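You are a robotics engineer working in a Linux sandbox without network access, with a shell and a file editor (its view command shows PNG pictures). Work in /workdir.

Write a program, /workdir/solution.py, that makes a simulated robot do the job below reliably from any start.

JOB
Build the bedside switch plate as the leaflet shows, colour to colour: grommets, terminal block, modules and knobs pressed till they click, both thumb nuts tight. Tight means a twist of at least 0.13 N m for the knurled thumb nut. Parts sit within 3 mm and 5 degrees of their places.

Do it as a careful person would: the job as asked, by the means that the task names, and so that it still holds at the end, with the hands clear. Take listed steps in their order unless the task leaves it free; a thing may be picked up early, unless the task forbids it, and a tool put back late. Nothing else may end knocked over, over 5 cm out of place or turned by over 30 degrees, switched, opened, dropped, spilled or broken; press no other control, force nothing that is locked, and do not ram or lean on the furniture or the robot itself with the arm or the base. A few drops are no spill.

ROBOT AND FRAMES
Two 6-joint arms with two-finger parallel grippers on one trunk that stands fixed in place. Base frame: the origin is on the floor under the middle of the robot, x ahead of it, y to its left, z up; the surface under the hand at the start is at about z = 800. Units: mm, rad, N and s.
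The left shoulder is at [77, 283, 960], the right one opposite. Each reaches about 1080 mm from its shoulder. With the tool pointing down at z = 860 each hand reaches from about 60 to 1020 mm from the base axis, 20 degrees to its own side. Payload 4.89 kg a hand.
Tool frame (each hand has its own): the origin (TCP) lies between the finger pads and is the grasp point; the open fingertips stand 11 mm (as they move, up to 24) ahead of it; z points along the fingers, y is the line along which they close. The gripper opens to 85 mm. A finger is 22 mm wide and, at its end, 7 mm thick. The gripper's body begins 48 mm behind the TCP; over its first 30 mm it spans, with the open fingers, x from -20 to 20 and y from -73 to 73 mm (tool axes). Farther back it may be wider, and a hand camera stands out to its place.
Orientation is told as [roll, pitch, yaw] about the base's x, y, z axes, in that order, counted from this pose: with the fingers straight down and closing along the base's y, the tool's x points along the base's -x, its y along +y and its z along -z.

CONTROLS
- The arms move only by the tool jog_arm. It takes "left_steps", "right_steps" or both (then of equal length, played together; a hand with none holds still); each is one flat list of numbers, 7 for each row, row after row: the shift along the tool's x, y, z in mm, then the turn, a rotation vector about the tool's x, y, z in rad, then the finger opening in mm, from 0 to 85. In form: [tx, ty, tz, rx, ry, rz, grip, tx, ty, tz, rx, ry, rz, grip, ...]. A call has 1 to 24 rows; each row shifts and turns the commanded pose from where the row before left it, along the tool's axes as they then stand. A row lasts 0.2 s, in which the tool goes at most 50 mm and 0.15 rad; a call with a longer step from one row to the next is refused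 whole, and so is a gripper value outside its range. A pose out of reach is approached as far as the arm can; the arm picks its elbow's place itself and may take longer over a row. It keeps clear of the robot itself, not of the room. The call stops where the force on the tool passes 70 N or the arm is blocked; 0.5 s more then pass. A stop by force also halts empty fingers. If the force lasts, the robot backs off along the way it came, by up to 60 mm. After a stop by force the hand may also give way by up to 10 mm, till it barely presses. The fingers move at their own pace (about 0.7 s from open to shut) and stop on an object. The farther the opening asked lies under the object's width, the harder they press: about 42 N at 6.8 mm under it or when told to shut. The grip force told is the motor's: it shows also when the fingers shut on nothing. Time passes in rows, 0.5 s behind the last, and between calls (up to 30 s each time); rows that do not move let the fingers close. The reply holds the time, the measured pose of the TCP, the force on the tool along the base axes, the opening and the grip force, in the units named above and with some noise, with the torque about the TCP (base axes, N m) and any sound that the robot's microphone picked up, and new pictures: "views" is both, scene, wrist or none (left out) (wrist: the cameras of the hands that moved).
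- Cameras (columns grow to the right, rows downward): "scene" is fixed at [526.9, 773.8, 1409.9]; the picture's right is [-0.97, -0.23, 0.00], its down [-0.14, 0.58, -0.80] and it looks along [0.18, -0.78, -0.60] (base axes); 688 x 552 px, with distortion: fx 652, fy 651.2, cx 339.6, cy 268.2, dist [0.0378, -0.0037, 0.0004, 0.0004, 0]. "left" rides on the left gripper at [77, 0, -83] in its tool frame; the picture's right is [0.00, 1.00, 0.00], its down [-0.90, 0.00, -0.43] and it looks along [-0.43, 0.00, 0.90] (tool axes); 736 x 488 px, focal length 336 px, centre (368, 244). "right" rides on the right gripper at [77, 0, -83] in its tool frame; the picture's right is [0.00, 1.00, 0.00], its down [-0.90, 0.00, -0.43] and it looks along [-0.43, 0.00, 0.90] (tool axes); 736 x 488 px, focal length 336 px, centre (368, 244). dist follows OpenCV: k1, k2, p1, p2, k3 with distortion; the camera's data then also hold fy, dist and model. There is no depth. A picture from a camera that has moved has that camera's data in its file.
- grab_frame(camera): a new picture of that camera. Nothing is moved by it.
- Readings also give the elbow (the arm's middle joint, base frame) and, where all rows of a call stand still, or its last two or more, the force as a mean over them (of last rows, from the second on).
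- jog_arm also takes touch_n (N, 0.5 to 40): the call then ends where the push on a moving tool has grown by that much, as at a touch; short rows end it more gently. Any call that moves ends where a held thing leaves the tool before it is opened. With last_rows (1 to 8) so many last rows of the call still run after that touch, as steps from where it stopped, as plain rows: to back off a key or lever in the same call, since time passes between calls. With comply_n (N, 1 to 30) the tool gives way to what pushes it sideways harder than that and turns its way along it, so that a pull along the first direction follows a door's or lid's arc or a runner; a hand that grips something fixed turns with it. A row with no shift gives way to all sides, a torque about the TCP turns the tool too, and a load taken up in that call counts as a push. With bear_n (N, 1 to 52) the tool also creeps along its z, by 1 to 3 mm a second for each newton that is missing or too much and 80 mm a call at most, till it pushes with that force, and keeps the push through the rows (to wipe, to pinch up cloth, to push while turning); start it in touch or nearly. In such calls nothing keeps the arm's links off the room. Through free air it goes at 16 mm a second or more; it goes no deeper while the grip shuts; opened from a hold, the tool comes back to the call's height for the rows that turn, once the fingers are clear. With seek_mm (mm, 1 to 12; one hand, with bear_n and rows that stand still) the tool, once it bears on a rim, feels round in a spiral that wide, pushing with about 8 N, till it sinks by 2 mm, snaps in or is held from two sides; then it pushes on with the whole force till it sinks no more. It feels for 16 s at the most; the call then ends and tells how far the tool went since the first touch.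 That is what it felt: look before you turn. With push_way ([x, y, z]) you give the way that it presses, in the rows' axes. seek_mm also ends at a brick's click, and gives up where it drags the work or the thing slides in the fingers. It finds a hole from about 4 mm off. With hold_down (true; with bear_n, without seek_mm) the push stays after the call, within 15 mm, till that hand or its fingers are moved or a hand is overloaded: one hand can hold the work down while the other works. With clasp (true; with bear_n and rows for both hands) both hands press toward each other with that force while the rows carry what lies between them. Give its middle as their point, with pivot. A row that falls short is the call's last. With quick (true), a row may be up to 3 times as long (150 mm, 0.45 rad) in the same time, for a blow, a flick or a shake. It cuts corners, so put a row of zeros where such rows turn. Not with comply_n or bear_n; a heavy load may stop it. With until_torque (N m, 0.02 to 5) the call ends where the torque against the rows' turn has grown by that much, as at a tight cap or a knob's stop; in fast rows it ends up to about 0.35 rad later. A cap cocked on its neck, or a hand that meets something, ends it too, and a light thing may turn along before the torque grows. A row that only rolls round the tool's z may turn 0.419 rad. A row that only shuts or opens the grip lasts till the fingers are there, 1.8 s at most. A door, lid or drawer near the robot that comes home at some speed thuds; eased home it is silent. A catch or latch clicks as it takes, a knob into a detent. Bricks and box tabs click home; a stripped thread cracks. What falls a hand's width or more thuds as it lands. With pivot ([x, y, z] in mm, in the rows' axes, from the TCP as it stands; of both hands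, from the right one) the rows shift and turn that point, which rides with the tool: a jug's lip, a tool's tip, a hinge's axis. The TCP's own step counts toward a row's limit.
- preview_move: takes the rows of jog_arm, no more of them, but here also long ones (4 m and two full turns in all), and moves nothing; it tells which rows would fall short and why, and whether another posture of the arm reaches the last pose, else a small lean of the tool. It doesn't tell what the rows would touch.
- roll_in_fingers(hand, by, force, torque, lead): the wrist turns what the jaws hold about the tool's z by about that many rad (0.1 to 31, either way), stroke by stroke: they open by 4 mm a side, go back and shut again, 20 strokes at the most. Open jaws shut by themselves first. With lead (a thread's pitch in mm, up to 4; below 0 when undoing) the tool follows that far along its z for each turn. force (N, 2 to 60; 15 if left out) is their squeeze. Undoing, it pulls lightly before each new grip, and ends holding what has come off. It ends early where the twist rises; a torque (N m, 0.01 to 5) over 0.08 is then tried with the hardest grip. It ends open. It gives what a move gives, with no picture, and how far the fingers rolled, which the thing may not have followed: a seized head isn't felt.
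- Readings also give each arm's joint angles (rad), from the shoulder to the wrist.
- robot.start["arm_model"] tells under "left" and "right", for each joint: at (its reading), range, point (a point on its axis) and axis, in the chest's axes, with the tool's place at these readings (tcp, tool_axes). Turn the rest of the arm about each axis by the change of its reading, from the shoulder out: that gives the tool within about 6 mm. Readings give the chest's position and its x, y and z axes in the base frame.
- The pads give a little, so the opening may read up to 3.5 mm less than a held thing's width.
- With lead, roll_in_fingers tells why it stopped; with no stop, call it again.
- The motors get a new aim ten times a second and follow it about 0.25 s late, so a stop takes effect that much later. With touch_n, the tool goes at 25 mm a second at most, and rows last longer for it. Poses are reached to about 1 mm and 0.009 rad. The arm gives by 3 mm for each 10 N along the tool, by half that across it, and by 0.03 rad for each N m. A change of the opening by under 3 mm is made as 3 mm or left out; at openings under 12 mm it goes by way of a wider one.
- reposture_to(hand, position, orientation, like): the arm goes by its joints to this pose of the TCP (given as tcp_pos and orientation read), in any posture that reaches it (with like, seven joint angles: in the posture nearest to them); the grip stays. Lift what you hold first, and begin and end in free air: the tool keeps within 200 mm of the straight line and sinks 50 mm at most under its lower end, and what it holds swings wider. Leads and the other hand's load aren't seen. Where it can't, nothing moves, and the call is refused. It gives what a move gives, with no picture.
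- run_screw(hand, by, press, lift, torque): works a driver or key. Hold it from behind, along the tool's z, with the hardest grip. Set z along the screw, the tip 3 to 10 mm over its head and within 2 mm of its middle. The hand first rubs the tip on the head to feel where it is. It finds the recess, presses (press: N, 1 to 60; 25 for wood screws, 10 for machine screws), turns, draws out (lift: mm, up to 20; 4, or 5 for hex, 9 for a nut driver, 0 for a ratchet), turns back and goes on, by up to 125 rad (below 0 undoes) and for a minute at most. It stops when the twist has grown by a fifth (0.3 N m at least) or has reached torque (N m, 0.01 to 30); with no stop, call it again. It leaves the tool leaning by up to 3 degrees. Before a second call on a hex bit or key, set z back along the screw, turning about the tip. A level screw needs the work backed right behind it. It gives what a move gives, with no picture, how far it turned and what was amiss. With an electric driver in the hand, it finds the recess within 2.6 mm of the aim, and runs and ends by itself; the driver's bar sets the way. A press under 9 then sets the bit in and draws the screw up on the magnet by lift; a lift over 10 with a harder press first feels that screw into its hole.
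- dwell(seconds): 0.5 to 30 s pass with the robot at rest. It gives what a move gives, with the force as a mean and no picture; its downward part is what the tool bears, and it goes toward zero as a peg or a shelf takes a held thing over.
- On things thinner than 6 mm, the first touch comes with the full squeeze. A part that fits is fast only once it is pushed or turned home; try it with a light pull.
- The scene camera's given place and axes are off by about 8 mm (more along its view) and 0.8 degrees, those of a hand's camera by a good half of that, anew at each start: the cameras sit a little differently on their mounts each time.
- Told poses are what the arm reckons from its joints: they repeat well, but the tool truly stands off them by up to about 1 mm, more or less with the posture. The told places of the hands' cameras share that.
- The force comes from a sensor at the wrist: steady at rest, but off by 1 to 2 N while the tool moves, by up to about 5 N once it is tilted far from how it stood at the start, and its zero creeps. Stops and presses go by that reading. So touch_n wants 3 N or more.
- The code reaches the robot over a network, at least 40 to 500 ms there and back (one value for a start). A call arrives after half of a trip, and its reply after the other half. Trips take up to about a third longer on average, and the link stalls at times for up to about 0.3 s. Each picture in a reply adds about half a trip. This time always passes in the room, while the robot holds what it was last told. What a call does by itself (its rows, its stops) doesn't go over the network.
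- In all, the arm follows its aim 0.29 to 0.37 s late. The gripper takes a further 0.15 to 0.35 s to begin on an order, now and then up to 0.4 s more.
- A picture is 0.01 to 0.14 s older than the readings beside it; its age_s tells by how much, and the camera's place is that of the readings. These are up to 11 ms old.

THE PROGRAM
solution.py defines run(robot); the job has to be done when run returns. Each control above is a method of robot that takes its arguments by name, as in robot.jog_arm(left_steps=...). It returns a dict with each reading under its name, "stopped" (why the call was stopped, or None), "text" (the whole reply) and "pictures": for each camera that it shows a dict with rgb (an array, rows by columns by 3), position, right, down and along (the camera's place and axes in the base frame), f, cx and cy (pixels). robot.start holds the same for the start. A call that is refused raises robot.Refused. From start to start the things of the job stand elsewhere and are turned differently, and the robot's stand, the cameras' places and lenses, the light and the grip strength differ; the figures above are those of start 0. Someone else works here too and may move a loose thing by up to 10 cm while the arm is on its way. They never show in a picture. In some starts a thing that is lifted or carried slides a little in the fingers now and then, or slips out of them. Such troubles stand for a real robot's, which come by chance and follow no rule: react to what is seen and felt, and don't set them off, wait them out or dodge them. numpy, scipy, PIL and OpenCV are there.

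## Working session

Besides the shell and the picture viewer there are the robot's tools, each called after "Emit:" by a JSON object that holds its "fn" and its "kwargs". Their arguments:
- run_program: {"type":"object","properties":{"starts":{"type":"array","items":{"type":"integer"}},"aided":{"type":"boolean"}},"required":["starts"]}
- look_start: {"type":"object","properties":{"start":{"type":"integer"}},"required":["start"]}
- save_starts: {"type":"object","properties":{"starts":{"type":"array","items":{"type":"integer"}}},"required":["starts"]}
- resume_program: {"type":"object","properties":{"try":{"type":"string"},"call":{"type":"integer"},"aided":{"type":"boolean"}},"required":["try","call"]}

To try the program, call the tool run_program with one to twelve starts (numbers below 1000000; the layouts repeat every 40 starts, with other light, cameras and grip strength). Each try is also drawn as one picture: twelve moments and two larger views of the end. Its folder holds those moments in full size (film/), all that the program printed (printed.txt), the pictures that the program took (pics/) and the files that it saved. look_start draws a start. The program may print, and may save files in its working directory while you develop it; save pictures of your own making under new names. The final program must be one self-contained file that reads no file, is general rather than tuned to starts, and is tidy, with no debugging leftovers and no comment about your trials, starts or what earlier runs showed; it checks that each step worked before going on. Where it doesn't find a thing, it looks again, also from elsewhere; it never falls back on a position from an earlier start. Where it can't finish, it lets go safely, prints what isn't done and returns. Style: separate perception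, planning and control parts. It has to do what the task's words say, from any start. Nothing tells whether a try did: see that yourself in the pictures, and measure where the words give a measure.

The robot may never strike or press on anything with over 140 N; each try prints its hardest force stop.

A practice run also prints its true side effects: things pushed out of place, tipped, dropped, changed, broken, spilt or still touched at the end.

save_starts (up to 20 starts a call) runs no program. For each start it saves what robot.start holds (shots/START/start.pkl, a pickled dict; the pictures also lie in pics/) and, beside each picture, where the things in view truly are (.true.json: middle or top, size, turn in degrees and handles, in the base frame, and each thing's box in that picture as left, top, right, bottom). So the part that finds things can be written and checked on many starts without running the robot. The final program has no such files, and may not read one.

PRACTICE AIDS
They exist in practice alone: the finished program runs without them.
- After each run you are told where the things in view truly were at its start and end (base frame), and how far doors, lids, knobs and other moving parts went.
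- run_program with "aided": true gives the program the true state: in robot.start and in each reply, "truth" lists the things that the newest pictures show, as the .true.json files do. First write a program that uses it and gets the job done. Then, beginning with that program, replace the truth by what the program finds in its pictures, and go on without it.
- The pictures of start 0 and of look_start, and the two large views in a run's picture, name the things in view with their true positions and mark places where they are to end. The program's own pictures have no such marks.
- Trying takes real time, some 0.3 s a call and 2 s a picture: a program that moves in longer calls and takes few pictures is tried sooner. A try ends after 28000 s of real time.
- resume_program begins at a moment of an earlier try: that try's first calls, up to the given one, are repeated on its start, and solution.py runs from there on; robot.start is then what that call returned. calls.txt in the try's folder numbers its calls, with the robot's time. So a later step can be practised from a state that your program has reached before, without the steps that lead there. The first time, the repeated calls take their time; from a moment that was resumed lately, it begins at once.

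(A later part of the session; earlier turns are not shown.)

```bash
cd /workdir && cat src/60_job.py
```

```text
# ======================================================================================
# The job
# ======================================================================================

PRESS, HARD_PRESS = 32, 45      # N, to make a part click
NUT_TORQUE = 0.2                # N m
ATTEMPTS = 16                   # carries and other tries for one part


class Job:
    def __init__(self, robot):
        chest = vec(*robot.start["chest position"])
        self.kinematics = {name: Kinematics(robot.start["arm_model"][name], chest) for name in ("left", "right")}
        self.arms = {name: Arm(robot, name) for name in self.kinematics}
        self.arm = self.arms["left"]
        self.refusal = robot.Refused
        self.floors = {}                        # the height of the box's floor as each arm reckons it
        self.scene = self.planner = self.carry = self.clue = None

    # ---- Moving and looking

    def travel(self, goal):
        """Takes the hand, and more gently what it holds, over everything to a pose."""
        arm, step = self.arm, 25 if self.arm.held_width else 45
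        if self.planner:
            load = self.carry.grip.local(self.carry.kind.corners) if arm.held_width else np.zeros((0, 3))
            way = self.planner.route(arm.name, arm.aim, goal, (arm.width, arm.opening), load)
        else:
            way = self.kinematics[arm.name].path(Pose(arm.aim.R, (*arm.aim.p[:2], goal.p[2])), goal)
        if norm(way[0].p - arm.aim.p) > 6:
            arm.follow(way[:1], step)
        if norm(way[-1].p - goal.p) > 6:
            arm.follow(way, step)
            way = []
        arm.follow(way + [goal], step)
        if norm(arm.tool.p - goal.p) > 8:
            raise Trouble("the hand fell short of its goal")

    def park(self):
        self.travel(self.kinematics[self.arm.name].park)

    def use(self, name):
        """Makes this arm the working one; the other waits in its park."""
        if name != self.arm.name:
            self.park()
            self.arm = self.arms[name]
            if self.scene:
                self.scene.box.p[2] = self.floors.get(name, self.scene.box.p[2])

    def arm_for(self, place):
        """The working arm, unless the place is well on the other's side."""
        side = self.kinematics[self.arm.name].side
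        return self.arm.name if place[1] * side > -40 else next(name for name in self.arms if name != self.arm.name)

    def look_at(self, target, distance, count, **manner):
        views = []
        for tool in self.planner.viewpoints(self.arm.name, self.arm.tool, target, distance, count, **manner):
            self.arm.opening = 85
            self.travel(tool)
            views.append(self.arm.look())
        return views

    # ---- Getting to know the work place

    def find_box(self):
        found = []
        for name, y in (("left", 190), ("right", -190), ("left", 330), ("right", -330)):
            self.use(name)
            for x in (640, 800):
                self.travel(Pose(tool_axes(-UP, -np.sign(y) * math.pi / 2), (x, y, 1130)))
                found.append(spot_box(self.arm.look()))
            share, box = max(found, key=lambda pair: pair[0])
            if share > 0.4:
                return box
        raise Trouble("the back box was not found")

    def calibrate_camera(self):
        views = []
        for distance in (215, 250):
            views += self.look_at(self.scene.box.place(UP * 30), distance, 5, slant=0.75, apart=1.4)
            share, box = calibrate(self.arm.mount, views, self.scene.box)
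            if share > 0.45:
                self.scene.box, self.scene.board, self.floors[self.arm.name] = box, Pose(box.R, box.p), box.p[2]
                return
        raise Trouble("the back box was not made out from close by")

    def sweep(self, name, rows):
        """Pictures from above of one arm's half of the table, at these distances from the box."""
        self.use(name)
        side, views = self.kinematics[name].side, []
        columns = np.linspace(self.scene.box.p[1] + 50 * side, self.scene.box.p[1] + 340 * side - 30, 3)
        for y, order in zip(columns, (1, -1, 1)):
            for x in rows[::order]:
                target = vec(self.scene.box.p[0] + x, y, self.scene.box.p[2] + BOARD + 55)
                views += self.look_at(target, 240, 1, slant=0.25)
        return views

    def prepare(self):
        for self.arm in (self.arms["right"], self.arms["left"]):
            self.park()
        self.scene = Scene(self.find_box())
        self.planner = Planner(self.scene, self.kinematics)
        views = []
        for name in self.arms:
            self.use(name)
            self.calibrate_camera()
            views += self.sweep(name, (-90, 60))
        self.scene.board = fit(WORK_BOARD, self.scene.box, belief((2, 2, 0.2), (0.001, 0.001, 0.005)), views, self.scene.solids())
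        self.scene.update(views)

    # ---- Finding parts

    def searches(self):
        """Ever wider looks round for what is missing, the first where it was last known to be."""
        if self.clue is not None:
            self.use(self.arm_for(self.clue))
            target = vec(*self.clue[:2], self.scene.fixed().top(self.clue[None])[0] + 30)
            for distance in (210, 300):
                yield self.look_at(target, distance, 3, slant=0.5, apart=0.9)
        for rows in ((-70, 80), (-290, -170)):
            for name in sorted(self.arms, key=lambda name: name != self.arm.name):
                yield self.sweep(name, rows)

    def inspect(self, sighting):
        """Looks at a part from close by. Returns what it then proves to be, or None if it is gone."""
        kind = sighting.kind
        for _ in range(3):
            self.clue = place = sighting.middle
            views = self.look_at(place + UP * 15, 220 if kind.long else 165, 2)
            self.scene.update(views, doubted=sighting)
            sighting = self.scene.nearest(kind, place)
            if sighting and kind.hole and norm(sighting.middle - place) < 25 and abs(sighting.pose.z[2]) < 0.9:
                views += self.look_at(place + UP * 10, 165, 1, slant=0.95, axis=sighting.pose.z)
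                self.scene.update(views, doubted=sighting)
                sighting = self.scene.nearest(kind, place)
            if not sighting or norm(sighting.middle - place) > 140:
                return None
            if norm(sighting.middle - place) < 25:
                return sighting
        return None

    def locate(self, kind, seat):
        """Finds a part of this kind and looks at it closely."""
        searches = self.searches()
        for _ in range(12):
            sighting = self.scene.nearest(kind, self.scene.box.place(seat) if self.clue is None else self.clue)
            if sighting:
                carry = self.planner.plan(sighting, seat, self.arm.name)
                self.use(carry.arm if carry else self.arm_for(sighting.middle))
                sighting = self.inspect(sighting)
                if sighting:
                    return sighting
            else:
                views = next(searches, None)
                if views is None:
                    break
                self.scene.update(views)
        raise Trouble(f"the {kind.name} was not found")

    # ---- Handling parts

    def pick_up(self, carry):
        self.use(carry.arm)
        arm, sighting, shape = self.arm, carry.sighting, carry.kind.shape
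        arm.opening = carry.opening
        self.travel((sighting.pose @ carry.grip).shifted(carry.away * HOVER))
        pose, share = track(shape, sighting.pose, belief((0.7, 0.7, 0.15), (0.002, 0.002, 0.02)),
                            belief((8, 8, 0.3), (0.004, 0.004, 0.2)), [arm.look()], self.scene.fixed())
        if share < 0.17 or norm(pose.place(shape.middle) - sighting.middle) > 4:
            raise Trouble("the part is no longer where it was")
        sighting.pose = pose
        tool = pose @ carry.grip
        if arm.feel(tool.shifted(carry.away * 1.5), 5, 6):
            raise Trouble("a finger came down on something")
        if arm.settle(tool):
            arm.rise(1)
        if not arm.take(carry.width):
            arm.set_fingers(carry.opening)
            raise Trouble("the fingers missed the part")
        grip = pose.inverse() @ arm.tool
        across = carry.grip.R[:, 1]
        carry.grip = Pose(carry.grip.R, grip.p + across * (across @ (carry.grip.p - grip.p)))
        self.carry = carry
        self.scene.loose.remove(sighting)
        if arm.feel(tool.shifted(carry.away * 12), 4, 12):
            self.let_go(carry.opening)
            raise Trouble("the part is stuck")

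    def let_go(self, opening):
        """Opens the fingers and lifts them clear."""
        arm = self.arm
        arm.set_fingers(opening)
        tip = arm.tool.place(UP * tip_length(opening))
        over_box = BACK_BOX.solids.at(self.scene.box).grown(20).top(tip[None])[0] > 0
        height = max(25, self.scene.box.p[2] + (OVER_BOX if over_box else OVER_PARTS) - tip[2])
        arm.rise(height)

    def put_down(self, carry):
        arm, tool = self.arm, carry.goal @ carry.grip
        self.travel(tool.shifted(UP * 45))
        if arm.feel(tool.shifted(UP * 9), 5):
            raise Trouble("the clearing is taken")
        arm.feel(tool.shifted(-UP * 8), 2, 4)
        pose = self.scene.settled(carry.kind, arm.tool @ carry.grip.inverse())
        self.let_go(carry.width + 16)
        self.scene.loose.append(Sighting(carry.kind, pose, 1, 1, 1))
        self.clue = pose.p

    def set_aside(self):
        """Puts the held part down in a clearing, on whichever face is the easiest."""
        arm, carry = self.arm, self.carry
        carry.sighting = Sighting(carry.kind, arm.tool @ carry.grip.inverse())
        carry.face = carry.kind.nearest_face(carry.sighting.pose.R[2])
        for carry.goal in (goal for goals in self.planner.layings(carry) for goal in itertools.islice(goals, 1)):
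            try:
                return self.put_down(carry)
            except Trouble:
                if not arm.held_width:
                    raise
        arm.feel(arm.tool.shifted(-UP * 200), 4)
        return self.let_go(carry.width + 8)

    def slide(self, sighting):
        """Draws a part that the fingers cannot take to a handier place, with a fingertip on its top."""
        plan = self.planner.slide(sighting, self.arm.name)
        if not plan:
            raise Trouble(f"the {sighting.kind.name} is out of reach")
        name, tool, shift = plan
        self.use(name)
        self.arm.opening = 0
        self.travel(tool.shifted(UP * 15))
        if self.arm.feel(tool.shifted(-UP * 9)):
            self.arm.bear(6)
            self.arm.bear(6, shift)
            sighting.pose = sighting.pose.shifted(0.8 * shift)
        self.let_go(0)

    # ---- Fitting parts

    def line_up(self, carry, place):
        """Sees how the held part lies to its place, and brings it straight over it. Returns that place."""
        arm, shape = self.arm, carry.kind.shape
        view = arm.look()
        part = in_hand(shape, view.tool @ carry.grip.inverse(), view, self.scene.fixed())
        carry.grip = part.inverse() @ view.tool
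        goal = self.scene.holder(carry.kind, [view], shape.solids.at(part).grown(1)) @ place
        if not self.planner.seats(carry, goal, -3):
            raise Trouble("the part has shifted too far in the fingers")
        arm.settle(goal.shifted(UP * (part.p[2] - goal.p[2])) @ carry.grip)
        return goal

    def height_over(self, goal):
        return (self.arm.tool @ self.carry.grip.inverse()).p[2] - goal.p[2]

    def enter(self, carry, goal, seek):
        """Lowers the held part into its place, feeling round so far for it. Returns whether it went in."""
        arm, inside = self.arm, carry.kind.rest + 2.3
        below = goal.shifted(-UP * 4) @ carry.grip
        arm.feel(below)
        for options in [{}, {"seek_mm": seek}] if seek else [{}]:
            height = self.height_over(goal)
            if height > inside:
                arm.bear(10, **options)
                if inside < self.height_over(goal) < height - 2:
                    arm.feel(arm.tool.shifted(-UP * (self.height_over(goal) + 4)))
        return self.height_over(goal) < inside

    def insert(self, carry):
        """Brings the held part to its place, presses it home and lets go. Returns whether it clicked."""
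        arm, kind, clicks = self.arm, carry.kind, self.arm.clicks
        place = self.scene.box.inverse() @ carry.goal
        high, low = OVER_BOX - place.p[2], kind.entry + 5
        self.travel(carry.goal.shifted(UP * high) @ carry.grip)
        goal = self.line_up(carry, place)
        if arm.feel(goal.shifted(UP * low) @ carry.grip, 5, 6):
            arm.rise(6)
        for seek in (0, 3, 4, 4):
            goal = self.line_up(carry, place)
            if self.enter(carry, goal, seek) or arm.clicks > clicks:
                break
            arm.rise(max(5, low - self.height_over(goal)), 5)
        else:
            raise Trouble("the part did not go in")
        for force in (PRESS, HARD_PRESS) if kind.clicks else [8]:
            if arm.clicks == clicks:
                arm.bear(force)
        self.let_go(carry.width + 4)
        return kind.clicks and arm.clicks > clicks

    def see_seated(self, kind, seat):
        """Looks at a part that is in or just over its place. Returns it, in the box's frame, or None."""
        top = self.scene.box.place(seat + UP * (kind.shape.high[2] + kind.rest + 3))
        self.use(self.arm_for(top))
        return self.scene.seated(kind, seat, self.look_at(top, 200 if kind.long else 160, 2))

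    def press_from_above(self, kind, pose):
        """Presses on a part with the shut fingertips. Returns whether it clicked."""
        name, tool = self.planner.approach(self.scene.box.place(pose.place(UP * kind.shape.high[2])), 0, self.arm.name)
        if not name:
            return False
        self.use(name)
        arm = self.arm
        arm.opening, clicks = 0, arm.clicks
        self.travel(tool.shifted(UP * 15))
        if arm.feel(tool.shifted(-UP * (kind.entry + 4))):
            arm.bear(HARD_PRESS if kind.clicks else 10)
        self.let_go(0)
        return arm.clicks > clicks

    def tighten(self, seat, height):
        """Runs down a nut that sits so high over its seat. Returns whether it became tight."""
        name, tool = self.planner.approach(self.scene.box.place(seat + UP * NUT.sunk), 29, self.arm.name)
        if not name:
            raise Trouble("the nut is out of reach")
        if name != self.arm.name:
            self.use(name)
            name, tool = self.planner.approach(self.scene.box.place(seat + UP * NUT.sunk), 29, name)
        arm = self.arm
        arm.opening = 30
        self.travel(tool.shifted(UP * 15))
        if arm.feel(tool.shifted(UP * max(height, 0))):
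            raise Trouble("a finger came down on the nut")
        tight = False
        for _ in range(4):
            arm.settle(Pose(tool.R, (*tool.p[:2], max(arm.tool.p[2], tool.p[2]))))
            tight = arm.screw(31, NUT_TORQUE)
            if tight:
                break
            arm.follow(self.kinematics[name].path(arm.tool, Pose(tool.R, arm.tool.p)))
        self.let_go(30)
        return tight

    def secure(self, kind, seat):
        """Checks a part that was let go over its place, and makes it fast. Returns whether it is."""
        fast = not kind.clicks and kind is not NUT
        for _ in range(3):
            sighting = self.see_seated(kind, seat)
            if not sighting:
                return False
            pose, height = sighting.pose, sighting.pose.p[2] - seat[2]
            if fast and height < 2 and pose.z[2] > 0.997:
                return True
            if kind is NUT:
                fast = self.tighten(seat, height)
            elif self.press_from_above(kind, pose):
                return True
            else:
                fast = True
        self.scene.loose.append(Sighting(kind, self.scene.box @ pose, 1, 1, 1))
        return False

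    def recover(self):
        """After a trouble: gets the hand empty and clear, and notes where to look."""
        arm = self.arm
        self.clue = self.clue if self.carry is None else arm.tool.place(UP * 20)
        try:
            if arm.held_width:
                self.set_aside()
            else:
                self.let_go(min(arm.opening, 85))
        except (Trouble, self.refusal):
            self.clue = arm.tool.place(UP * 20)

    def fit_part(self, kind, seat):
        """One step of the leaflet. Returns whether it is done."""
        self.clue, over_place = None, False
        for _ in range(ATTEMPTS):
            self.carry = None
            try:
                if over_place and self.secure(kind, seat):
                    return True
                over_place = False
                sighting = self.locate(kind, seat)
                carry = self.planner.plan(sighting, seat, self.arm.name)
                if not carry:
                    self.slide(sighting)
                    continue
                self.planner.failed.append(sighting.pose @ carry.grip)
                self.pick_up(carry)
                self.planner.failed.pop()
                if not carry.final:
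                    self.put_down(carry)
                elif self.insert(carry):
                    return True
                else:
                    self.clue, over_place = self.scene.box.place(seat), True
            except (Trouble, self.refusal):
                if self.carry and not self.arm.held_width:
                    over_place = norm((self.arm.tool.p - self.scene.box.place(seat))[:2]) < 30
                self.recover()
        return False

    def run(self):
        try:
            self.prepare()
            for kind, seat in LEAFLET:
                if not self.fit_part(kind, seat):
                    break
                self.scene.fitted.append((kind, seat))
            self.park()
        except (Trouble, self.refusal) as trouble:
            print("Stopped:", trouble)
        left = [kind.name for kind, _ in LEAFLET[len(self.scene.fitted) if self.scene else 0:]]
        print("Not done: " + ", ".join(left) if left else "The switch plate is built.")


def run(robot):
    Job(robot).run()
```

```bash
cd /workdir && cat src/30_perception.py src/50_control.py
```

```text
# ======================================================================================
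# Perception
# ======================================================================================

CAMERA = Pose(axes_from(vec(-0.43, 0, 0.903), EY), (76.8, 0, -83))     # in the tool frame


def tip_length(opening):
    """How far the fingertips stand ahead of the TCP; the fingers swing on links."""
    return math.sqrt(57.1 ** 2 - (opening / 2 - 4.9) ** 2) - 33.0


def gripper_solids(opening):
    tip, inner = tip_length(opening), opening / 2
    fingers = [span((-half, half), (side * inner, side * (inner + thick)), (tip - back, tip - front))
               for side in (-1, 1)
               for half, thick, back, front in ((11, 7.5, 38, 0), (12, 18, 45, 22), (19.5, 33, 95, 38))]
    return joined(fingers) + slab(76, 90, (-150, -62))


def ramp(values, zero, one):
    return np.clip((values - zero) / (one - zero), 0, 1)


def fill_hull(image, pixels, value):
    corners = np.round((np.clip(pixels, -5000, 5000) - 0.5) * 8).astype(np.int32)
    cv2.fillConvexPoly(image, cv2.convexHull(corners), value, shift=3)


class Mount:
    """How a hand camera truly sits, seen from where it is told to be, and its colour cast."""

    def __init__(self):
        self.error = Pose()
        self.cast = np.zeros(2)


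class View:
    """One picture from a hand camera."""

    def __init__(self, picture, mount, opening):
        self.told = Pose(axes_from(vec(*picture["along"]), vec(*picture["right"])), picture["position"])
        self.mount, self.tool = mount, self.told @ CAMERA.inverse()
        self.focal, self.centre = picture["f"], vec(picture["cx"], picture["cy"])
        self.rgb = np.array(picture["rgb"], np.uint8)
        self.size = vec(*self.rgb.shape[1::-1])
        self.colours = None
        self.gripper = gripper_solids(opening).grown(1.5).at(self.tool)
        tone = cv2.GaussianBlur(16 * np.sqrt(self.rgb.astype(np.float32) + 4), (0, 0), 0.7)
        dx, dy = (cv2.Scharr(tone, -1, *order, scale=1 / 32) for order in ((1, 0), (0, 1)))
        self.slopes = np.dstack([(dx * dx).mean(2), (dx * dy).mean(2), (dy * dy).mean(2)])
        self.grain = max(0.6, 4 * float(np.median(self.slopes[::4, ::4, 0] + self.slopes[::4, ::4, 2])))

    @property
    def camera(self):
        return self.told @ self.mount.error

    def project(self, points):
        local = self.camera.local(points)
        return local[..., :2] / np.maximum(local[..., 2:], 1) * self.focal + self.centre

    def rays(self, pixels):
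        flat = (np.asarray(pixels, float) - self.centre) / self.focal
        return unit(np.concatenate([flat, np.ones_like(flat[..., :1])], -1) @ self.camera.R.T)

    def shows(self, points, others):
        pixels = self.project(points)
        inside = ((pixels > 3) & (pixels < self.size - 4)).all(1)
        return inside & ~(others + self.gripper).hide(points, self.camera.p)

    def read(self, image, pixels):
        """The image's values at a two-dimensional array of pixel places."""
        if not pixels.size:
            return np.zeros(pixels.shape[:2] + image.shape[2:])
        places = (pixels - 0.5).astype(np.float32)
        return cv2.remap(image, places, None, cv2.INTER_LINEAR, borderMode=cv2.BORDER_REPLICATE)

    def paint(self, image, solids, value):
        for corners in solids.corners():
            if (self.camera.local(corners)[:, 2] > 1).any():
                fill_hull(image, self.project(corners), value)
        return image

    def shades(self):
        """Per pixel, on a log scale: brightness, red against green, and blue against green."""
        level = np.log(cv2.GaussianBlur(self.rgb.astype(np.float32), (0, 0), 1.0) + 6)
        return np.dstack([level.mean(2), level[..., ::2] - level[..., 1:2] - np.float32(self.mount.cast)])

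    def sort_colours(self, covered):
        """Notes for each colour of the kit how much each pixel has it; covered hides the ground."""
        shades = self.shades()
        light, red, blue = cv2.split(shades)
        warmth = red - blue
        bare = self.paint((np.hypot(red, blue) < 0.33).astype(np.uint8), covered + self.gripper, 0)[::6, ::6]
        nearest = tuple(ndimage.distance_transform_edt(bare == 0, return_distances=False, return_indices=True))
        width = int(np.clip(130 / 6 * self.focal / max(self.camera.p[2] - 800, 1), 15, 61)) | 1

        def over_ground(image, scale, offset):
            coarse = cv2.convertScaleAbs(cv2.blur(image, (5, 5))[::6, ::6][nearest] + offset, alpha=scale)
            ground = cv2.medianBlur(coarse, width).astype(np.float32) / scale - offset
            return image - cv2.resize(ground, image.shape[::-1])

        lighter, warmer = over_ground(light, 45, 0), over_ground(cv2.blur(warmth, (3, 3)), 200, 0.5)
        tests = {
            "red": [ramp(red, 0.5, 0.75)],
            "blue": [ramp(blue - red, 0.25, 0.5)],
            "green": [ramp(-red, 0.05, 0.2), ramp(-blue, 0.2, 0.4)],
            "brass": [ramp(-blue, 0.3, 0.5), ramp(red, -0.1, 0.05), ramp(red, 0.6, 0.45)],
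            "black": [ramp(-lighter, 0.42, 0.7), ramp(np.hypot(red, blue), 0.4, 0.25)],
            "white": [ramp(warmth, 0.02, 0.06), ramp(warmth, 0.26, 0.2), ramp(lighter, -0.65, -0.45),
                      ramp(np.abs(red + blue), 0.25, 0.15),
                      ramp(np.abs(warmer) / 0.045 + np.maximum(lighter, 0) / 0.25, 0.6, 1.4)],
        }
        self.colours = {name: (255 * np.min(ramps, 0)).astype(np.uint8) for name, ramps in tests.items()}

    def edge_power(self, pixels, normals):
        """The squared slope across the edges with these normals, and how edge-like it is (0 to 1)."""
        slopes = self.read(self.slopes, pixels)
        x, y = normals[:, :1], normals[:, 1:]
        across = np.maximum(slopes[..., 0] * x * x + 2 * slopes[..., 1] * x * y + slopes[..., 2] * y * y, 0)
        along = np.maximum(slopes[..., 0] + slopes[..., 2] - across, 0)
        return across, across / (across + 4 * along + self.grain)


class Trace:
    """A shape's edges in one view, each with the picture's edges that lie near it."""

    def __init__(self, view, shape, pose, others):
        self.view = view
        points, tangents = shape.edges(pose.local(view.camera.p))
        points, tangents = pose.place(points), tangents @ pose.R.T
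        shown = view.shows(points, others)
        self.points = points[shown]
        self.pixels = view.project(self.points)
        along = unit(view.project(self.points + 0.1 * tangents[shown]) - self.pixels)
        self.normals = np.column_stack([-along[:, 1], along[:, 0]])

    def peaks(self, reach, shift=0):
        """Offsets along the normals and strengths of the picture's edges within reach."""
        steps = np.arange(-math.ceil(reach) - 1, math.ceil(reach) + 2)
        places = (self.pixels + shift)[:, None] + self.normals[:, None] * steps[:, None]
        power, strength = self.view.edge_power(places, self.normals)
        level = np.log(power + 1e-3)
        before, here, after = level[:, :-2], level[:, 1:-1], level[:, 2:]
        is_peak = (here > before) & (here >= after)
        fraction = np.where(is_peak, (after - before) / (4 * here - 2 * before - 2 * after + 1e-6), 0)
        return steps[1:-1] + fraction + (self.normals * shift).sum(1)[:, None], strength[:, 1:-1] * is_peak

    def best_shift(self, reach):
        """The shift in the picture, within reach, that lays the most edges on edges."""
        steps = np.arange(-reach, reach + 0.1, 1.0)
        shifts = np.stack(np.meshgrid(steps, steps), -1).reshape(-1, 2)
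        strength = self.view.edge_power(self.pixels[:, None] + shifts, self.normals)[1]
        return shifts[strength.sum(0).argmax()]

    def sensitivity(self, about):
        """Pixels along each normal for a shift and a turn of the shape, and of the camera."""
        camera = self.view.camera
        local = camera.local(self.points)
        inward = -(self.normals * local[:, :2]).sum(1) / local[:, 2]
        seen = np.column_stack([self.normals, inward]) * self.view.focal / local[:, 2:]
        world = seen @ camera.R.T
        return np.hstack([world, np.cross(self.points - about, world), -seen, -np.cross(local, seen)])

    def support(self):
        offsets, strengths = self.peaks(2)
        return (strengths * np.exp(-0.5 * (offsets / 0.9) ** 2)).max(1)


def belief(shift, tilt, axes=np.eye(3), pivot=np.zeros(3)):
    """The weight of a guess at a pose, from its spreads in mm and rad along and about the axes.

    The spreads hold for the pivot, which is given from the shape's middle.
    """
    both = np.kron(np.eye(2), axes)
    both[3:, :3] = np.cross(pivot, axes.T).T
    return both @ np.diag(1 / np.hstack([np.ones(3) * shift, np.ones(3) * tilt]) ** 2) @ both.T


def fit(shape, guess, weight, views, others, reaches=(5, 3, 2), search=0, mount=None, start=None):
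    """Moves a shape from a guess till its edges lie on those in the views.

    With search, each view is first matched by a shift of up to so many pixels.
    With mount, that camera's error is solved for as well.
    """
    pose, anchor = start or guess, guess.place(shape.middle)
    size = 12 if mount else 6
    prior = np.zeros((12, 12))
    prior[:6, :6], prior[6:, 6:] = weight, belief(5, 0.01)
    prior = prior[:size, :size]
    for reach in reaches:
        about = pose.place(shape.middle)
        traces = [trace for trace in (Trace(view, shape, pose, others) for view in views) if len(trace.points) > 5]
        if not traces:
            break
        shifts = [trace.best_shift(search) if search else np.zeros(2) for trace in traces]
        offsets, strengths = map(np.vstack, zip(*(trace.peaks(reach, shift) for trace, shift in zip(traces, shifts))))
        rows = np.vstack([trace.sensitivity(about) for trace in traces])[:, :size]
        expected = np.hstack([trace.normals @ shift for trace, shift in zip(traces, shifts)])
        strayed = np.hstack([about - anchor, turn_vector(pose.R @ guess.R.T)]
                            + ([mount.error.p, turn_vector(mount.error.R)] if mount else []))
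        for spread in np.geomspace(0.6 * reach, max(0.25 * reach, 0.6), 5):
            pull = strengths * np.exp(-0.5 * ((offsets - expected[:, None]) / spread) ** 2)
            share = pull / (pull.sum(1, keepdims=True) + 0.15)
            step = np.linalg.solve(rows.T @ (rows * share.sum(1)[:, None]) + prior,
                                   rows.T @ (share * offsets).sum(1) - prior @ strayed)
            expected = rows @ step
        pose, search = pose.turned(step[3:6], about).shifted(step[:3]), 0
        if mount:
            mount.error = mount.error @ Pose(turn(step[9:]), step[6:9])
    return pose


# ======================================================================================
# Control
# ======================================================================================

GIVE = 0.55     # mm by which the commanded pose leads the tool for each newton that it bears


class Trouble(Exception):
    """Something did not go as planned."""


class Arm:
    """Moves one arm and its gripper, and keeps their readings and the commanded pose (the aim)."""

    def __init__(self, robot, name):
        self.robot, self.name = robot, name
        self.mount = Mount()
        self.bias, self.clicks, self.held_width = np.zeros(3), 0, None
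        self.note(robot.start)
        self.bias = robot.start["pictures"][name]["position"] - self.tool.place(CAMERA.p)
        self.note(robot.start)
        self.aim, self.opening = self.tool, min(85.0, self.width)

    def note(self, reply):
        axes = Rotation.from_euler("xyz", reply[self.name + "_orientation"]).as_matrix() @ TOOL_DOWN
        self.tool = Pose(axes, reply[self.name + "_tcp_pos"] + self.bias)
        self.width, self.force = reply[self.name + "_gripper_width"], vec(*reply[self.name + "_wrist_force"])
        self.clicks += "snap" in str(reply.get("heard")) or "click" in str(reply.get("heard"))
        return reply

    def play(self, rows, **options):
        """Plays rows, each a pose in the frame of the one before. Returns why they were stopped, if so."""
        steps = [float(value) for row in rows for value in (*row.p, *turn_vector(row.R), self.opening)]
        stopped = self.note(self.robot.jog_arm(**{self.name + "_steps": steps}, **options))["stopped"]
        end = functools.reduce(Pose.__matmul__, rows, self.aim)
        way = unit(end.p - self.aim.p)
        if stopped:
            end = end.shifted(way * (way @ (self.tool.p - end.p)))
        astray = norm(end.p - self.tool.p) > 2.5 or end.angle_to(self.tool) > 0.02
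        self.aim = self.tool if astray else self.tool.toward(end, 1 - 0.3 * norm(way))
        if self.held_width and (self.width < self.held_width - 4 or "left the tool" in str(stopped)):
            self.held_width = None
            raise Trouble("the part slipped from the fingers")
        if stopped and not options:
            raise Trouble("the hand met something")
        return stopped

    def follow(self, poses, step=45, **options):
        """Leads the tool through the poses, step mm a row at most. Returns whether it was stopped."""
        poses = list(poses)
        while poses:
            rows, last = [], self.aim
            while poses and len(rows) < 24:
                if len(poses) > 1 and self.rows_between(last, poses[1], step) == 1:
                    if norm(np.cross(poses[0].p - last.p, unit(poses[1].p - last.p))) < 2:
                        poses.pop(0)
                count = self.rows_between(last, poses[0], step)
                pose = last.toward(poses[0], 1 / count) if count > 1 else poses.pop(0)
                rows.append(last.inverse() @ pose)
                last = pose
            if self.play(rows, **options):
                return True
        return False

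    @staticmethod
    def rows_between(a, b, step):
        return max(1, math.ceil(max(norm(b.p - a.p) / step, a.angle_to(b) / 0.14)))

    def feel(self, pose, step=2.5, force=4.5):
        """Goes slowly toward a pose. Returns whether it touched something first."""
        return self.follow([pose], step, touch_n=force)

    def settle(self, pose):
        """Feels its way to a pose near by till the readings agree with it. Returns whether it touched."""
        for _ in range(3):
            if self.feel(pose, 5, 6):
                return True
            if norm((pose.p - self.tool.p) * (1, 1, 0.5)) < 0.65 and pose.angle_to(self.tool) < 0.01:
                break
        return False

    def rise(self, height, step=20):
        self.follow([self.tool.shifted(UP * height)], step)

    def bear(self, force, shift=np.zeros(3), **options):
        """Presses straight down for a moment, or all through a level shift, and eases off again."""
        count, before = max(7, math.ceil(norm(shift) / 5)), self.force[2]
        self.play([Pose(None, shift @ self.tool.R / count)] * count,
                  bear_n=force, push_way=[float(value) for value in -self.tool.R[2]], **options)
        self.aim = self.tool.shifted(-UP * GIVE * max(0, self.force[2] - before))
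        self.rise(0)

    def set_fingers(self, opening):
        self.opening, self.held_width = float(np.clip(opening, 0, 85)), None
        self.play([Pose()])

    def take(self, width):
        """Shuts the fingers on something of this width. Returns whether they hold it."""
        self.set_fingers(width - 8)
        if -4 < self.width - width < 2.5:
            self.held_width = self.width
        return bool(self.held_width)

    def screw(self, angle, torque):
        """Turns a nut between the fingers down its thread. Returns whether it reached the torque."""
        reply = self.note(self.robot.roll_in_fingers(hand=self.name, by=angle, force=15, torque=torque, lead=1.0))
        self.aim, self.opening = self.tool, self.width
        return "torque" in str(reply["stopped"])

    def look(self):
        picture = self.robot.grab_frame(camera=self.name)["pictures"][self.name]
        return View(picture, self.mount, self.width)
```

```bash
cd /workdir && cat src/35_scene.py
```

```text
def support(shape, pose, views, others):
    """The share of the shape's visible edges that the views show where the pose puts them."""
    shown = np.hstack([Trace(view, shape, pose, others).support() for view in views])
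    return float(shown.sum() / max(len(shown), 15))


def spot_box(view):
    """The back box's rough pose from its blue stripe, and how well its edges bear that out."""
    _, red, blue = cv2.split(view.shades())
    grid = np.stack(np.meshgrid(np.arange(400, 1150, 2.0), np.arange(-450, 450, 2.0), [BOX_HEIGHT + BASE]), -1)[:, :, 0]
    blueness = view.read(np.clip(blue - red, -0.2, 0.6), view.project(grid))
    stripes = cv2.blur(blueness, (6, 96)) - cv2.blur(blueness, (22, 124))
    peaks = stripes == ndimage.maximum_filter(stripes, 31)
    found = []
    for place in grid[peaks][np.argsort(-stripes[peaks])[:3]]:
        guess = Pose(None, place - STRIPE.middles[0])
        pose = fit(BACK_BOX, guess, belief((15, 15, 8), (0.02, 0.02, 0.04)), [view], Solids(), (4, 3, 2), search=25)
        ray = pose.p - view.camera.p
        level = pose.p + ray * (BOX_HEIGHT - pose.p[2]) / ray[2]
        found.append((support(BACK_BOX, pose, [view], Solids()), Pose(axes_from(UP, pose.R[:, 0]), level)))
    return max(found, key=lambda pair: pair[0])


def calibrate(mount, views, guess):
    """Solves for a camera's mount and colour cast and the box's pose. Returns the last and its support."""
    found = []
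    for depth in (-9, 0, 9):
        pose, mount.error = guess, Pose(None, UP * depth)
        for search in (40, 8):
            pose = fit(BACK_BOX, guess, belief((12, 12, 1), (0.003, 0.003, 0.03)), views, Solids(), (4, 4, 3, 2),
                       search, mount, pose)
        found.append((support(BACK_BOX, pose, views, Solids()), pose, mount.error))
    share, pose, mount.error = max(found, key=lambda trial: trial[0])
    grey = pose.place(list(itertools.product(range(-115, 135, 8), range(-345, 345, 8), [BOARD])))
    mount.cast = np.zeros(2)
    mount.cast = np.median(np.vstack([
        view.read(view.shades(), view.project(grey[view.shows(grey, BACK_BOX.solids.grown(12).at(pose))])[None])[0]
        for view in views]), 0)[1:]
    return share, pose


def track(shape, expected, tight, loose, views, others):
    """A shape's pose and support: as expected within the tight belief, unless it clearly lies elsewhere."""
    kept = fit(shape, expected, tight, views, others, (4, 3, 2, 2))
    moved = fit(shape, expected, loose, views, others, (7, 5, 3, 2), search=16)
    kept_share, moved_share = (support(shape, pose, views, others) for pose in (kept, moved))
    return (moved, moved_share) if moved_share > kept_share + 0.08 else (kept, kept_share)


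def in_hand(shape, expected, view, others):
    """A held part's pose: as it was taken, unless it has clearly sunk or swung between the fingers."""
    axes, pivot = view.tool.R, view.tool.place(UP * 15) - expected.place(shape.middle)
    return track(shape, expected, belief((0.5, 0.2, 0.08), (0.002, 0.004, 0.002), axes, pivot),
                 belief((0.08, 0.2, 3), (0.002, 0.002 * shape.radius, 0.002), axes, pivot), [view], others)[0]


class Patch:
    """A view's evidence for a colour (-1 to 1), on a grid that faces the camera through a point."""

    def __init__(self, view, evidence, centre, radius, cell):
        self.cell, self.distance = cell, norm(centre - view.camera.p)
        self.frame = Pose(axes_from(centre - view.camera.p, view.camera.R[:, 0]), centre)
        self.half = math.ceil(radius / cell)
        steps = np.arange(-self.half, self.half + 1) * cell
        points = self.frame.place(np.stack([*np.meshgrid(steps, steps), np.zeros((len(steps),) * 2)], -1))
        pixels = view.project(points)
        self.values = view.read(evidence, pixels) * ((pixels > 0) & (pixels < view.size)).all(2)

    def cells(self, points):
        local = self.frame.local(points)
        return local[..., :2] * (self.distance / self.cell) / (self.distance + local[..., 2:])

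    def silhouettes(self, hulls):
        """One image for each pose; hulls holds, for each solid, its corners in all the poses."""
        images = np.zeros((len(hulls[0]), *self.values.shape), np.float32)
        for corners in hulls:
            for image, pixels in zip(images, self.cells(corners) + self.half + 0.5):
                fill_hull(image, pixels, 1)
        return images

    def cover(self, hulls, places):
        """The evidence that each pose's silhouette covers when it is shifted to each place."""
        size = (fft.next_fast_len(2 * self.half + 1, True),) * 2
        sums = fft.irfft2(fft.rfft2(self.silhouettes(hulls), size).conj() * fft.rfft2(self.values, size), size)
        columns, rows = np.round(self.cells(places)).astype(int).T % size[0]
        return sums[:, rows, columns] * self.cell ** 2


def attitudes(kind):
    """Sets of axes to try for a loose part: one for each face to rest on and, if small, two that lean."""
    groups = [[up] for up in kind.faces()]
    for polars in [] if kind.long else ((22.5, 45, 67.5), (112.5, 135, 157.5)):
        groups.append([])
        for polar in np.radians(polars):
            count = 1 if kind.round else 2 * round(3.5 * math.sin(polar))
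            groups[-1] += [turn(UP * math.pi * i / count) @ turn(EY * polar) @ UP for i in range(count)]
    if not kind.round and not kind.long:
        groups.append([turn(UP * math.pi * i / 8) @ EX for i in (1, 2, 3, 5, 6, 7)])
    step = min(0.3, 5 / kind.shape.radius)

    def headings(up):
        whole = 2 * math.pi if abs(up[2]) < 1 or kind.keyed else step if kind.round else math.pi
        level = axes_from(up, vec(0.6, 0.8, 0.01)).T
        return [turn(UP * yaw) @ level for yaw in np.linspace(0, whole, math.ceil(whole / step), endpoint=False)]

    return [np.array([R for up in ups for R in headings(up)]) for ups in groups]


class Sighting:
    """A loose part where it was last seen."""

    def __init__(self, kind, pose, score=0.0, edges=0.0, fill=0.0):
        self.kind, self.pose, self.score, self.edges, self.fill = kind, pose, score, edges, fill

    @property
    def middle(self):
        return self.pose.place(self.kind.shape.middle)

    @property
    def sure(self):
        return self.edges > 0.25 and self.fill > 0.35 and self.score > 0.58

    def solids(self):
        return self.kind.shape.solids.at(self.pose)


def darkness(view, pose):
    """On a log scale, how much darker the view is at the pose's origin than all round it."""
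    spokes = np.array([turn(UP * math.pi * i / 6) @ EX for i in range(12)])
    inner, outer = view.read(view.rgb, view.project(pose.place([1.2 * spokes, 6.3 * spokes]))).max(2) + 6.0
    return math.log(np.percentile(outer, 20) / np.median(inner))


def best_of(sightings):
    return max(sightings, key=lambda sighting: sighting.score, default=None)


class Finder:
    """Looks for one kind of part in some views, given all else that is known of the scene."""

    def __init__(self, scene, kind, views, masked=True):
        self.scene, self.kind, self.views = scene, kind, views
        self.others = scene.solids()
        explained = scene.coloured(kind.colour).grown(1.5) if masked else Solids()
        self.evidence = {view: view.paint(view.colours[kind.colour] / np.float32(127.5) - 1, explained + view.gripper, 0)
                         for view in views}

    def likely_places(self, count):
        """Places over the ground that have the colour in most of the views, the best first."""
        points = self.scene.ground + UP * min(11, self.kind.shape.high[2])
        total, seen = np.zeros(points.shape[:2]), np.full(points.shape[:2], 0.01)
        for view in self.views:
            pixels = view.project(points)
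            value = view.read(self.evidence[view], pixels) * ((pixels > 0) & (pixels < view.size)).all(2)
            total += np.maximum(value, 0)
            seen += value != 0
        radius = self.kind.shape.radius / self.scene.CELL
        density = ndimage.gaussian_filter(total / np.maximum(seen, 1), 0.4 * radius)
        peaks = (density == ndimage.maximum_filter(density, int(radius) | 1)) & (density > 0.15)
        return points[peaks][np.argsort(-density[peaks])[:count]]

    def best_views(self, place):
        around = place + 0.6 * self.kind.shape.radius * vec(EX, -EX, EY, -EY, UP * 0.1)
        ranked = sorted(((view.shows(around, self.others).mean(), view) for view in self.views),
                        key=lambda pair: norm(pair[1].camera.p - place) / (pair[0] + 0.01) ** 2)
        return [view for share, view in ranked[:3] if share > 0.5]

    def scan(self, place, views):
        """For each way to lie, the unlike poses near a place whose silhouettes best cover the colour."""
        kind, middle = self.kind, self.kind.shape.middle
        cell, stray = (2.5, 55) if kind.long else (1.3, 12)
        steps = np.arange(-stray, stray + 0.1, max(cell, 1.5))
        places = place + vec(*itertools.product(steps, steps, np.arange(-6, 13, 3)))
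        heights = (places[:, 2] - self.scene.fixed().top(places)).astype(np.float32)
        patches = [Patch(view, self.evidence[view], place, kind.shape.radius + stray, cell) for view in views]
        kept = []
        for group in attitudes(kind):
            found = []
            for turns in np.array_split(group, math.ceil(len(group) / 40)):
                turned = [(corners - middle) @ turns.transpose(0, 2, 1) + place for corners in kind.body.corners()]
                resting = -((kind.corners - middle) @ turns[:, 2].T).min(0).astype(np.float32)
                cover = sum(patch.cover(turned, places) for patch in patches)
                cover -= 0.15 * kind.shape.radius * np.minimum(np.abs(heights - resting[:, None]), 6)
                found += [(row.max(), Pose(R, places[row.argmax()] - R @ middle)) for R, row in zip(turns, cover)]
            unlike = []
            for cover, pose in sorted(found, key=lambda pair: -pair[0]):
                if len(unlike) < 4 - kind.long and all(kind.alike(pose.R, other.R) > 0.55 for _, other in unlike):
                    unlike.append((cover, pose))
            kept += unlike
        best = max(cover for cover, _ in kept)
        return [pose for cover, pose in kept if cover > (0.8 if kind.long else 0.6) * best]

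    def mark_agreement(self, pose, views):
        """How well the views show the part's marks and its hole on the ends that should have them."""
        kind, votes = self.kind, []
        others = self.others + kind.shape.solids.at(pose)
        for view in views:
            facing = float(unit(view.camera.p - pose.p) @ pose.z)
            for point, colour in kind.marks:
                point = pose.place([point])
                if facing > 0.3 and view.shows(point, others)[0]:
                    votes.append(view.read(view.colours[colour], view.project(point)[None])[0, 0] / 127.5 - 1)
            if kind.hole and abs(facing) > 0.35:
                ends = kind.hole - vec(0, 1.3, 2.6) if facing > 0 else vec(0, 1.3, 2.6)
                hollow = max(darkness(view, pose.shifted(pose.z * end)) for end in ends)
                hollow = ramp(hollow, 0.12, 0.45)
                votes.append(facing ** 2 * (-3 * hollow if facing > 0 else 4 * hollow - 3))
        return float(np.sum(votes) / max(len(votes), 2))

    def judged(self, pose, views, bonus):
        kind, fills, spills = self.kind, [], []
        for view in views:
            patch = Patch(view, self.evidence[view], pose.place(kind.shape.middle), 1.1 * kind.shape.radius + 5, 1.0)
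            inside = patch.silhouettes([corners[None] for corners in kind.body.at(pose).corners()])[0] > 0
            rim = ndimage.binary_dilation(inside, iterations=4) & ~inside
            fills.append(patch.values[inside])
            spills.append(patch.values[rim])
        fill, spill = (np.maximum(values, 0).sum() / max(np.count_nonzero(values), 0.5 * len(values), 1)
                       for values in map(np.hstack, (fills, spills)))
        edges = support(kind.shape, pose, views, self.others)
        score = edges + 0.5 * (fill - spill) + 0.1 * self.mark_agreement(pose, views) + bonus
        score += 0.05 * (pose.z[2] > 0.95)
        return Sighting(kind, pose, score, edges, fill)

    def refined(self, pose, views):
        """The better of a free fit from this pose and one that rests flat."""
        shape = self.kind.shape
        reaches = (6, 4, 3, 2) if self.kind.long else (4, 3, 2)
        free = fit(shape, pose, belief(4, 0.3), views, self.others, reaches)
        found = [self.judged(free, views, 0)]
        flat = self.scene.settled(self.kind, free)
        if self.kind.alike(flat.R, free.R) < 0.45 and abs(flat.place(shape.middle)[2] - found[0].middle[2]) < 7:
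            flat = fit(shape, flat, belief((4, 4, 0.5), (0.004, 0.004, 0.3)), views, self.others, (3, 2, 2))
            found.append(self.judged(flat, views, 0.04))
        return best_of(found)

    def readings(self, place, guesses=()):
        """Readings of what lies at a place: the likeliest poses, refined, and the best of them turned round."""
        views, shape = self.best_views(place), self.kind.shape
        if not views:
            return []
        rough = [fit(shape, pose, belief(3, 0.1), views, self.others, (4, 3), search=3) for pose in self.scan(place, views)]
        rough.sort(key=lambda pose: -self.judged(pose, views, 0).score)
        found = [self.refined(pose, views) for pose in [*rough[:4], *guesses]]
        if found:
            best = best_of(found)
            for axis in best.pose.R.T[:1 if self.kind.round else 3]:
                found.append(self.refined(best.pose.turned(axis * math.pi, best.middle), views))
        return found


class Scene:
    """What is known of the work place: the board, the box, the parts in it and the loose ones."""

    CELL = 3.0

    def __init__(self, box):
        self.box, self.board = box, box
        self.fitted, self.loose = [], []
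        self.ground = None

    def built(self, without=None):
        return joined(kind.shape.solids.at(self.box @ Pose(None, seat))
                      for kind, seat in self.fitted if kind is not without)

    def fixed(self):
        return BACK_BOX.solids.at(self.box) + self.built() + (WORK_BOARD.solids + CLEATS + TABLE_TOP).at(self.board)

    def holder(self, kind, views, hiding):
        """Follows the box, which may have slid, in these views; returns the frame of this kind's seats."""
        box, _ = track(BACK_BOX, self.box, belief((1, 1, 0.3), (0.002, 0.002, 0.006)),
                       belief((8, 8, 2), (0.01, 0.01, 0.03)), views, self.built() + hiding)
        level = Pose(axes_from(self.box.z, box.R[:, 0]), (*box.p[:2], self.box.p[2]))
        self.box, self.board = level, level @ self.box.inverse() @ self.board
        if not kind.host:
            return box
        seat = Pose(None, dict(self.fitted)[kind.host])
        others = BACK_BOX.solids.at(box) + self.built(kind.host) + hiding
        host = fit(kind.host.shape, box @ seat, belief((1, 1, 0.2), (0.001, 0.001, 0.01)), views, others, (4, 3, 2))
        return host @ seat.inverse()

    def seated(self, kind, seat, views):
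        """The part in or just over its place as these views show it, in the box's frame; or None."""
        shape = kind.shape
        box = self.holder(kind, views, shape.solids.at(self.box @ Pose(None, seat)).grown(2))
        self.survey(views)
        finder, found = Finder(self, kind, views, masked=False), []
        for height in np.arange(0, kind.entry + 1, 3):
            pose = fit(shape, box @ Pose(None, seat + UP * height), belief((1, 1, 2), (0.03, 0.03, 0.02)), views, finder.others)
            sighting = finder.judged(pose, views, 0)
            sighting.pose = box.inverse() @ pose
            x, y, z = sighting.pose.p - seat
            if math.hypot(x, y) < 2.8 and z > -2 and sighting.pose.z[2] > 0.97 and sighting.edges > 0.3 and sighting.fill > 0.3:
                found.append(sighting)
        return max(found, key=lambda sighting: sighting.edges, default=None)

    def nearest(self, kind, place):
        found = [sighting for sighting in self.loose if sighting.kind is kind]
        return min(found, key=lambda sighting: norm(sighting.middle - place), default=None)

    def solids(self):
        return self.fixed() + joined(sighting.solids() for sighting in self.loose)

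    def settled(self, kind, pose):
        """The nearest pose in which a part rests flat on the ground under it."""
        R = turn_onto(pose.R @ kind.nearest_face(pose.R[2]), UP) @ pose.R
        middle = pose.place(kind.shape.middle)
        middle[2] = self.fixed().top(middle[None])[0] - ((kind.corners - kind.shape.middle) @ R[2]).min()
        return Pose(R, middle - R @ kind.shape.middle)

    def coloured(self, colour):
        """The known things that show this colour."""
        own = {"blue": STRIPE, "white": STEEL + CLEATS, "black": STEEL, "brass": BACK_BOX.solids + CLEATS}
        things = [(kind, self.box @ Pose(None, seat)) for kind, seat in self.fitted]
        things += [(sighting.kind, sighting.pose) for sighting in self.loose]
        return own.get(colour, Solids()).at(self.box) + joined(
            kind.shape.solids.at(pose) for kind, pose in things
            if colour == kind.colour or (kind.long and colour == "black") or (kind is FRAME and colour != "brass")
            or (kind is BLOCK and colour == "brass"))

    def missing(self):
        """The kinds of which a part is neither fitted nor seen, the large ones first."""
        kinds = [kind for kind, _ in LEAFLET]
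        for kind in [kind for kind, _ in self.fitted] + [sighting.kind for sighting in self.loose]:
            kinds.remove(kind)
        return sorted(kinds, key=lambda kind: -kind.shape.radius)

    def survey(self, views):
        """Maps the ground on which parts may lie, and sorts the views' colours."""
        grid = np.meshgrid(np.arange(-400, 156, self.CELL), np.arange(-500, 480, self.CELL), [0])
        self.ground = self.board.place(np.stack(grid, -1)[:, :, 0])
        self.ground[..., 2] = self.fixed().top(self.ground)
        for view in views:
            if view.colours is None:
                view.sort_colours(BACK_BOX.solids.at(self.box).grown(3) + CLEATS.at(self.board))

    def update(self, views, doubted=None):
        """Checks the loose parts that these views show, and looks in them for the missing ones."""
        self.survey(views)
        for sighting in list(self.loose):
            self.loose.remove(sighting)
            finder = Finder(self, sighting.kind, views)
            showing = finder.best_views(sighting.middle)
            if sighting is doubted:
                sighting = best_of(finder.readings(sighting.middle, [sighting.pose]))
            elif len(showing) > 1:
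                sighting = finder.refined(sighting.pose, showing)
            if sighting and sighting.sure:
                self.loose.append(sighting)
        for kind in self.missing():
            finder = Finder(self, kind, views)
            best = best_of([sighting for place in finder.likely_places(5) for sighting in finder.readings(place)])
            if best and best.sure:
                self.loose.append(best)
```

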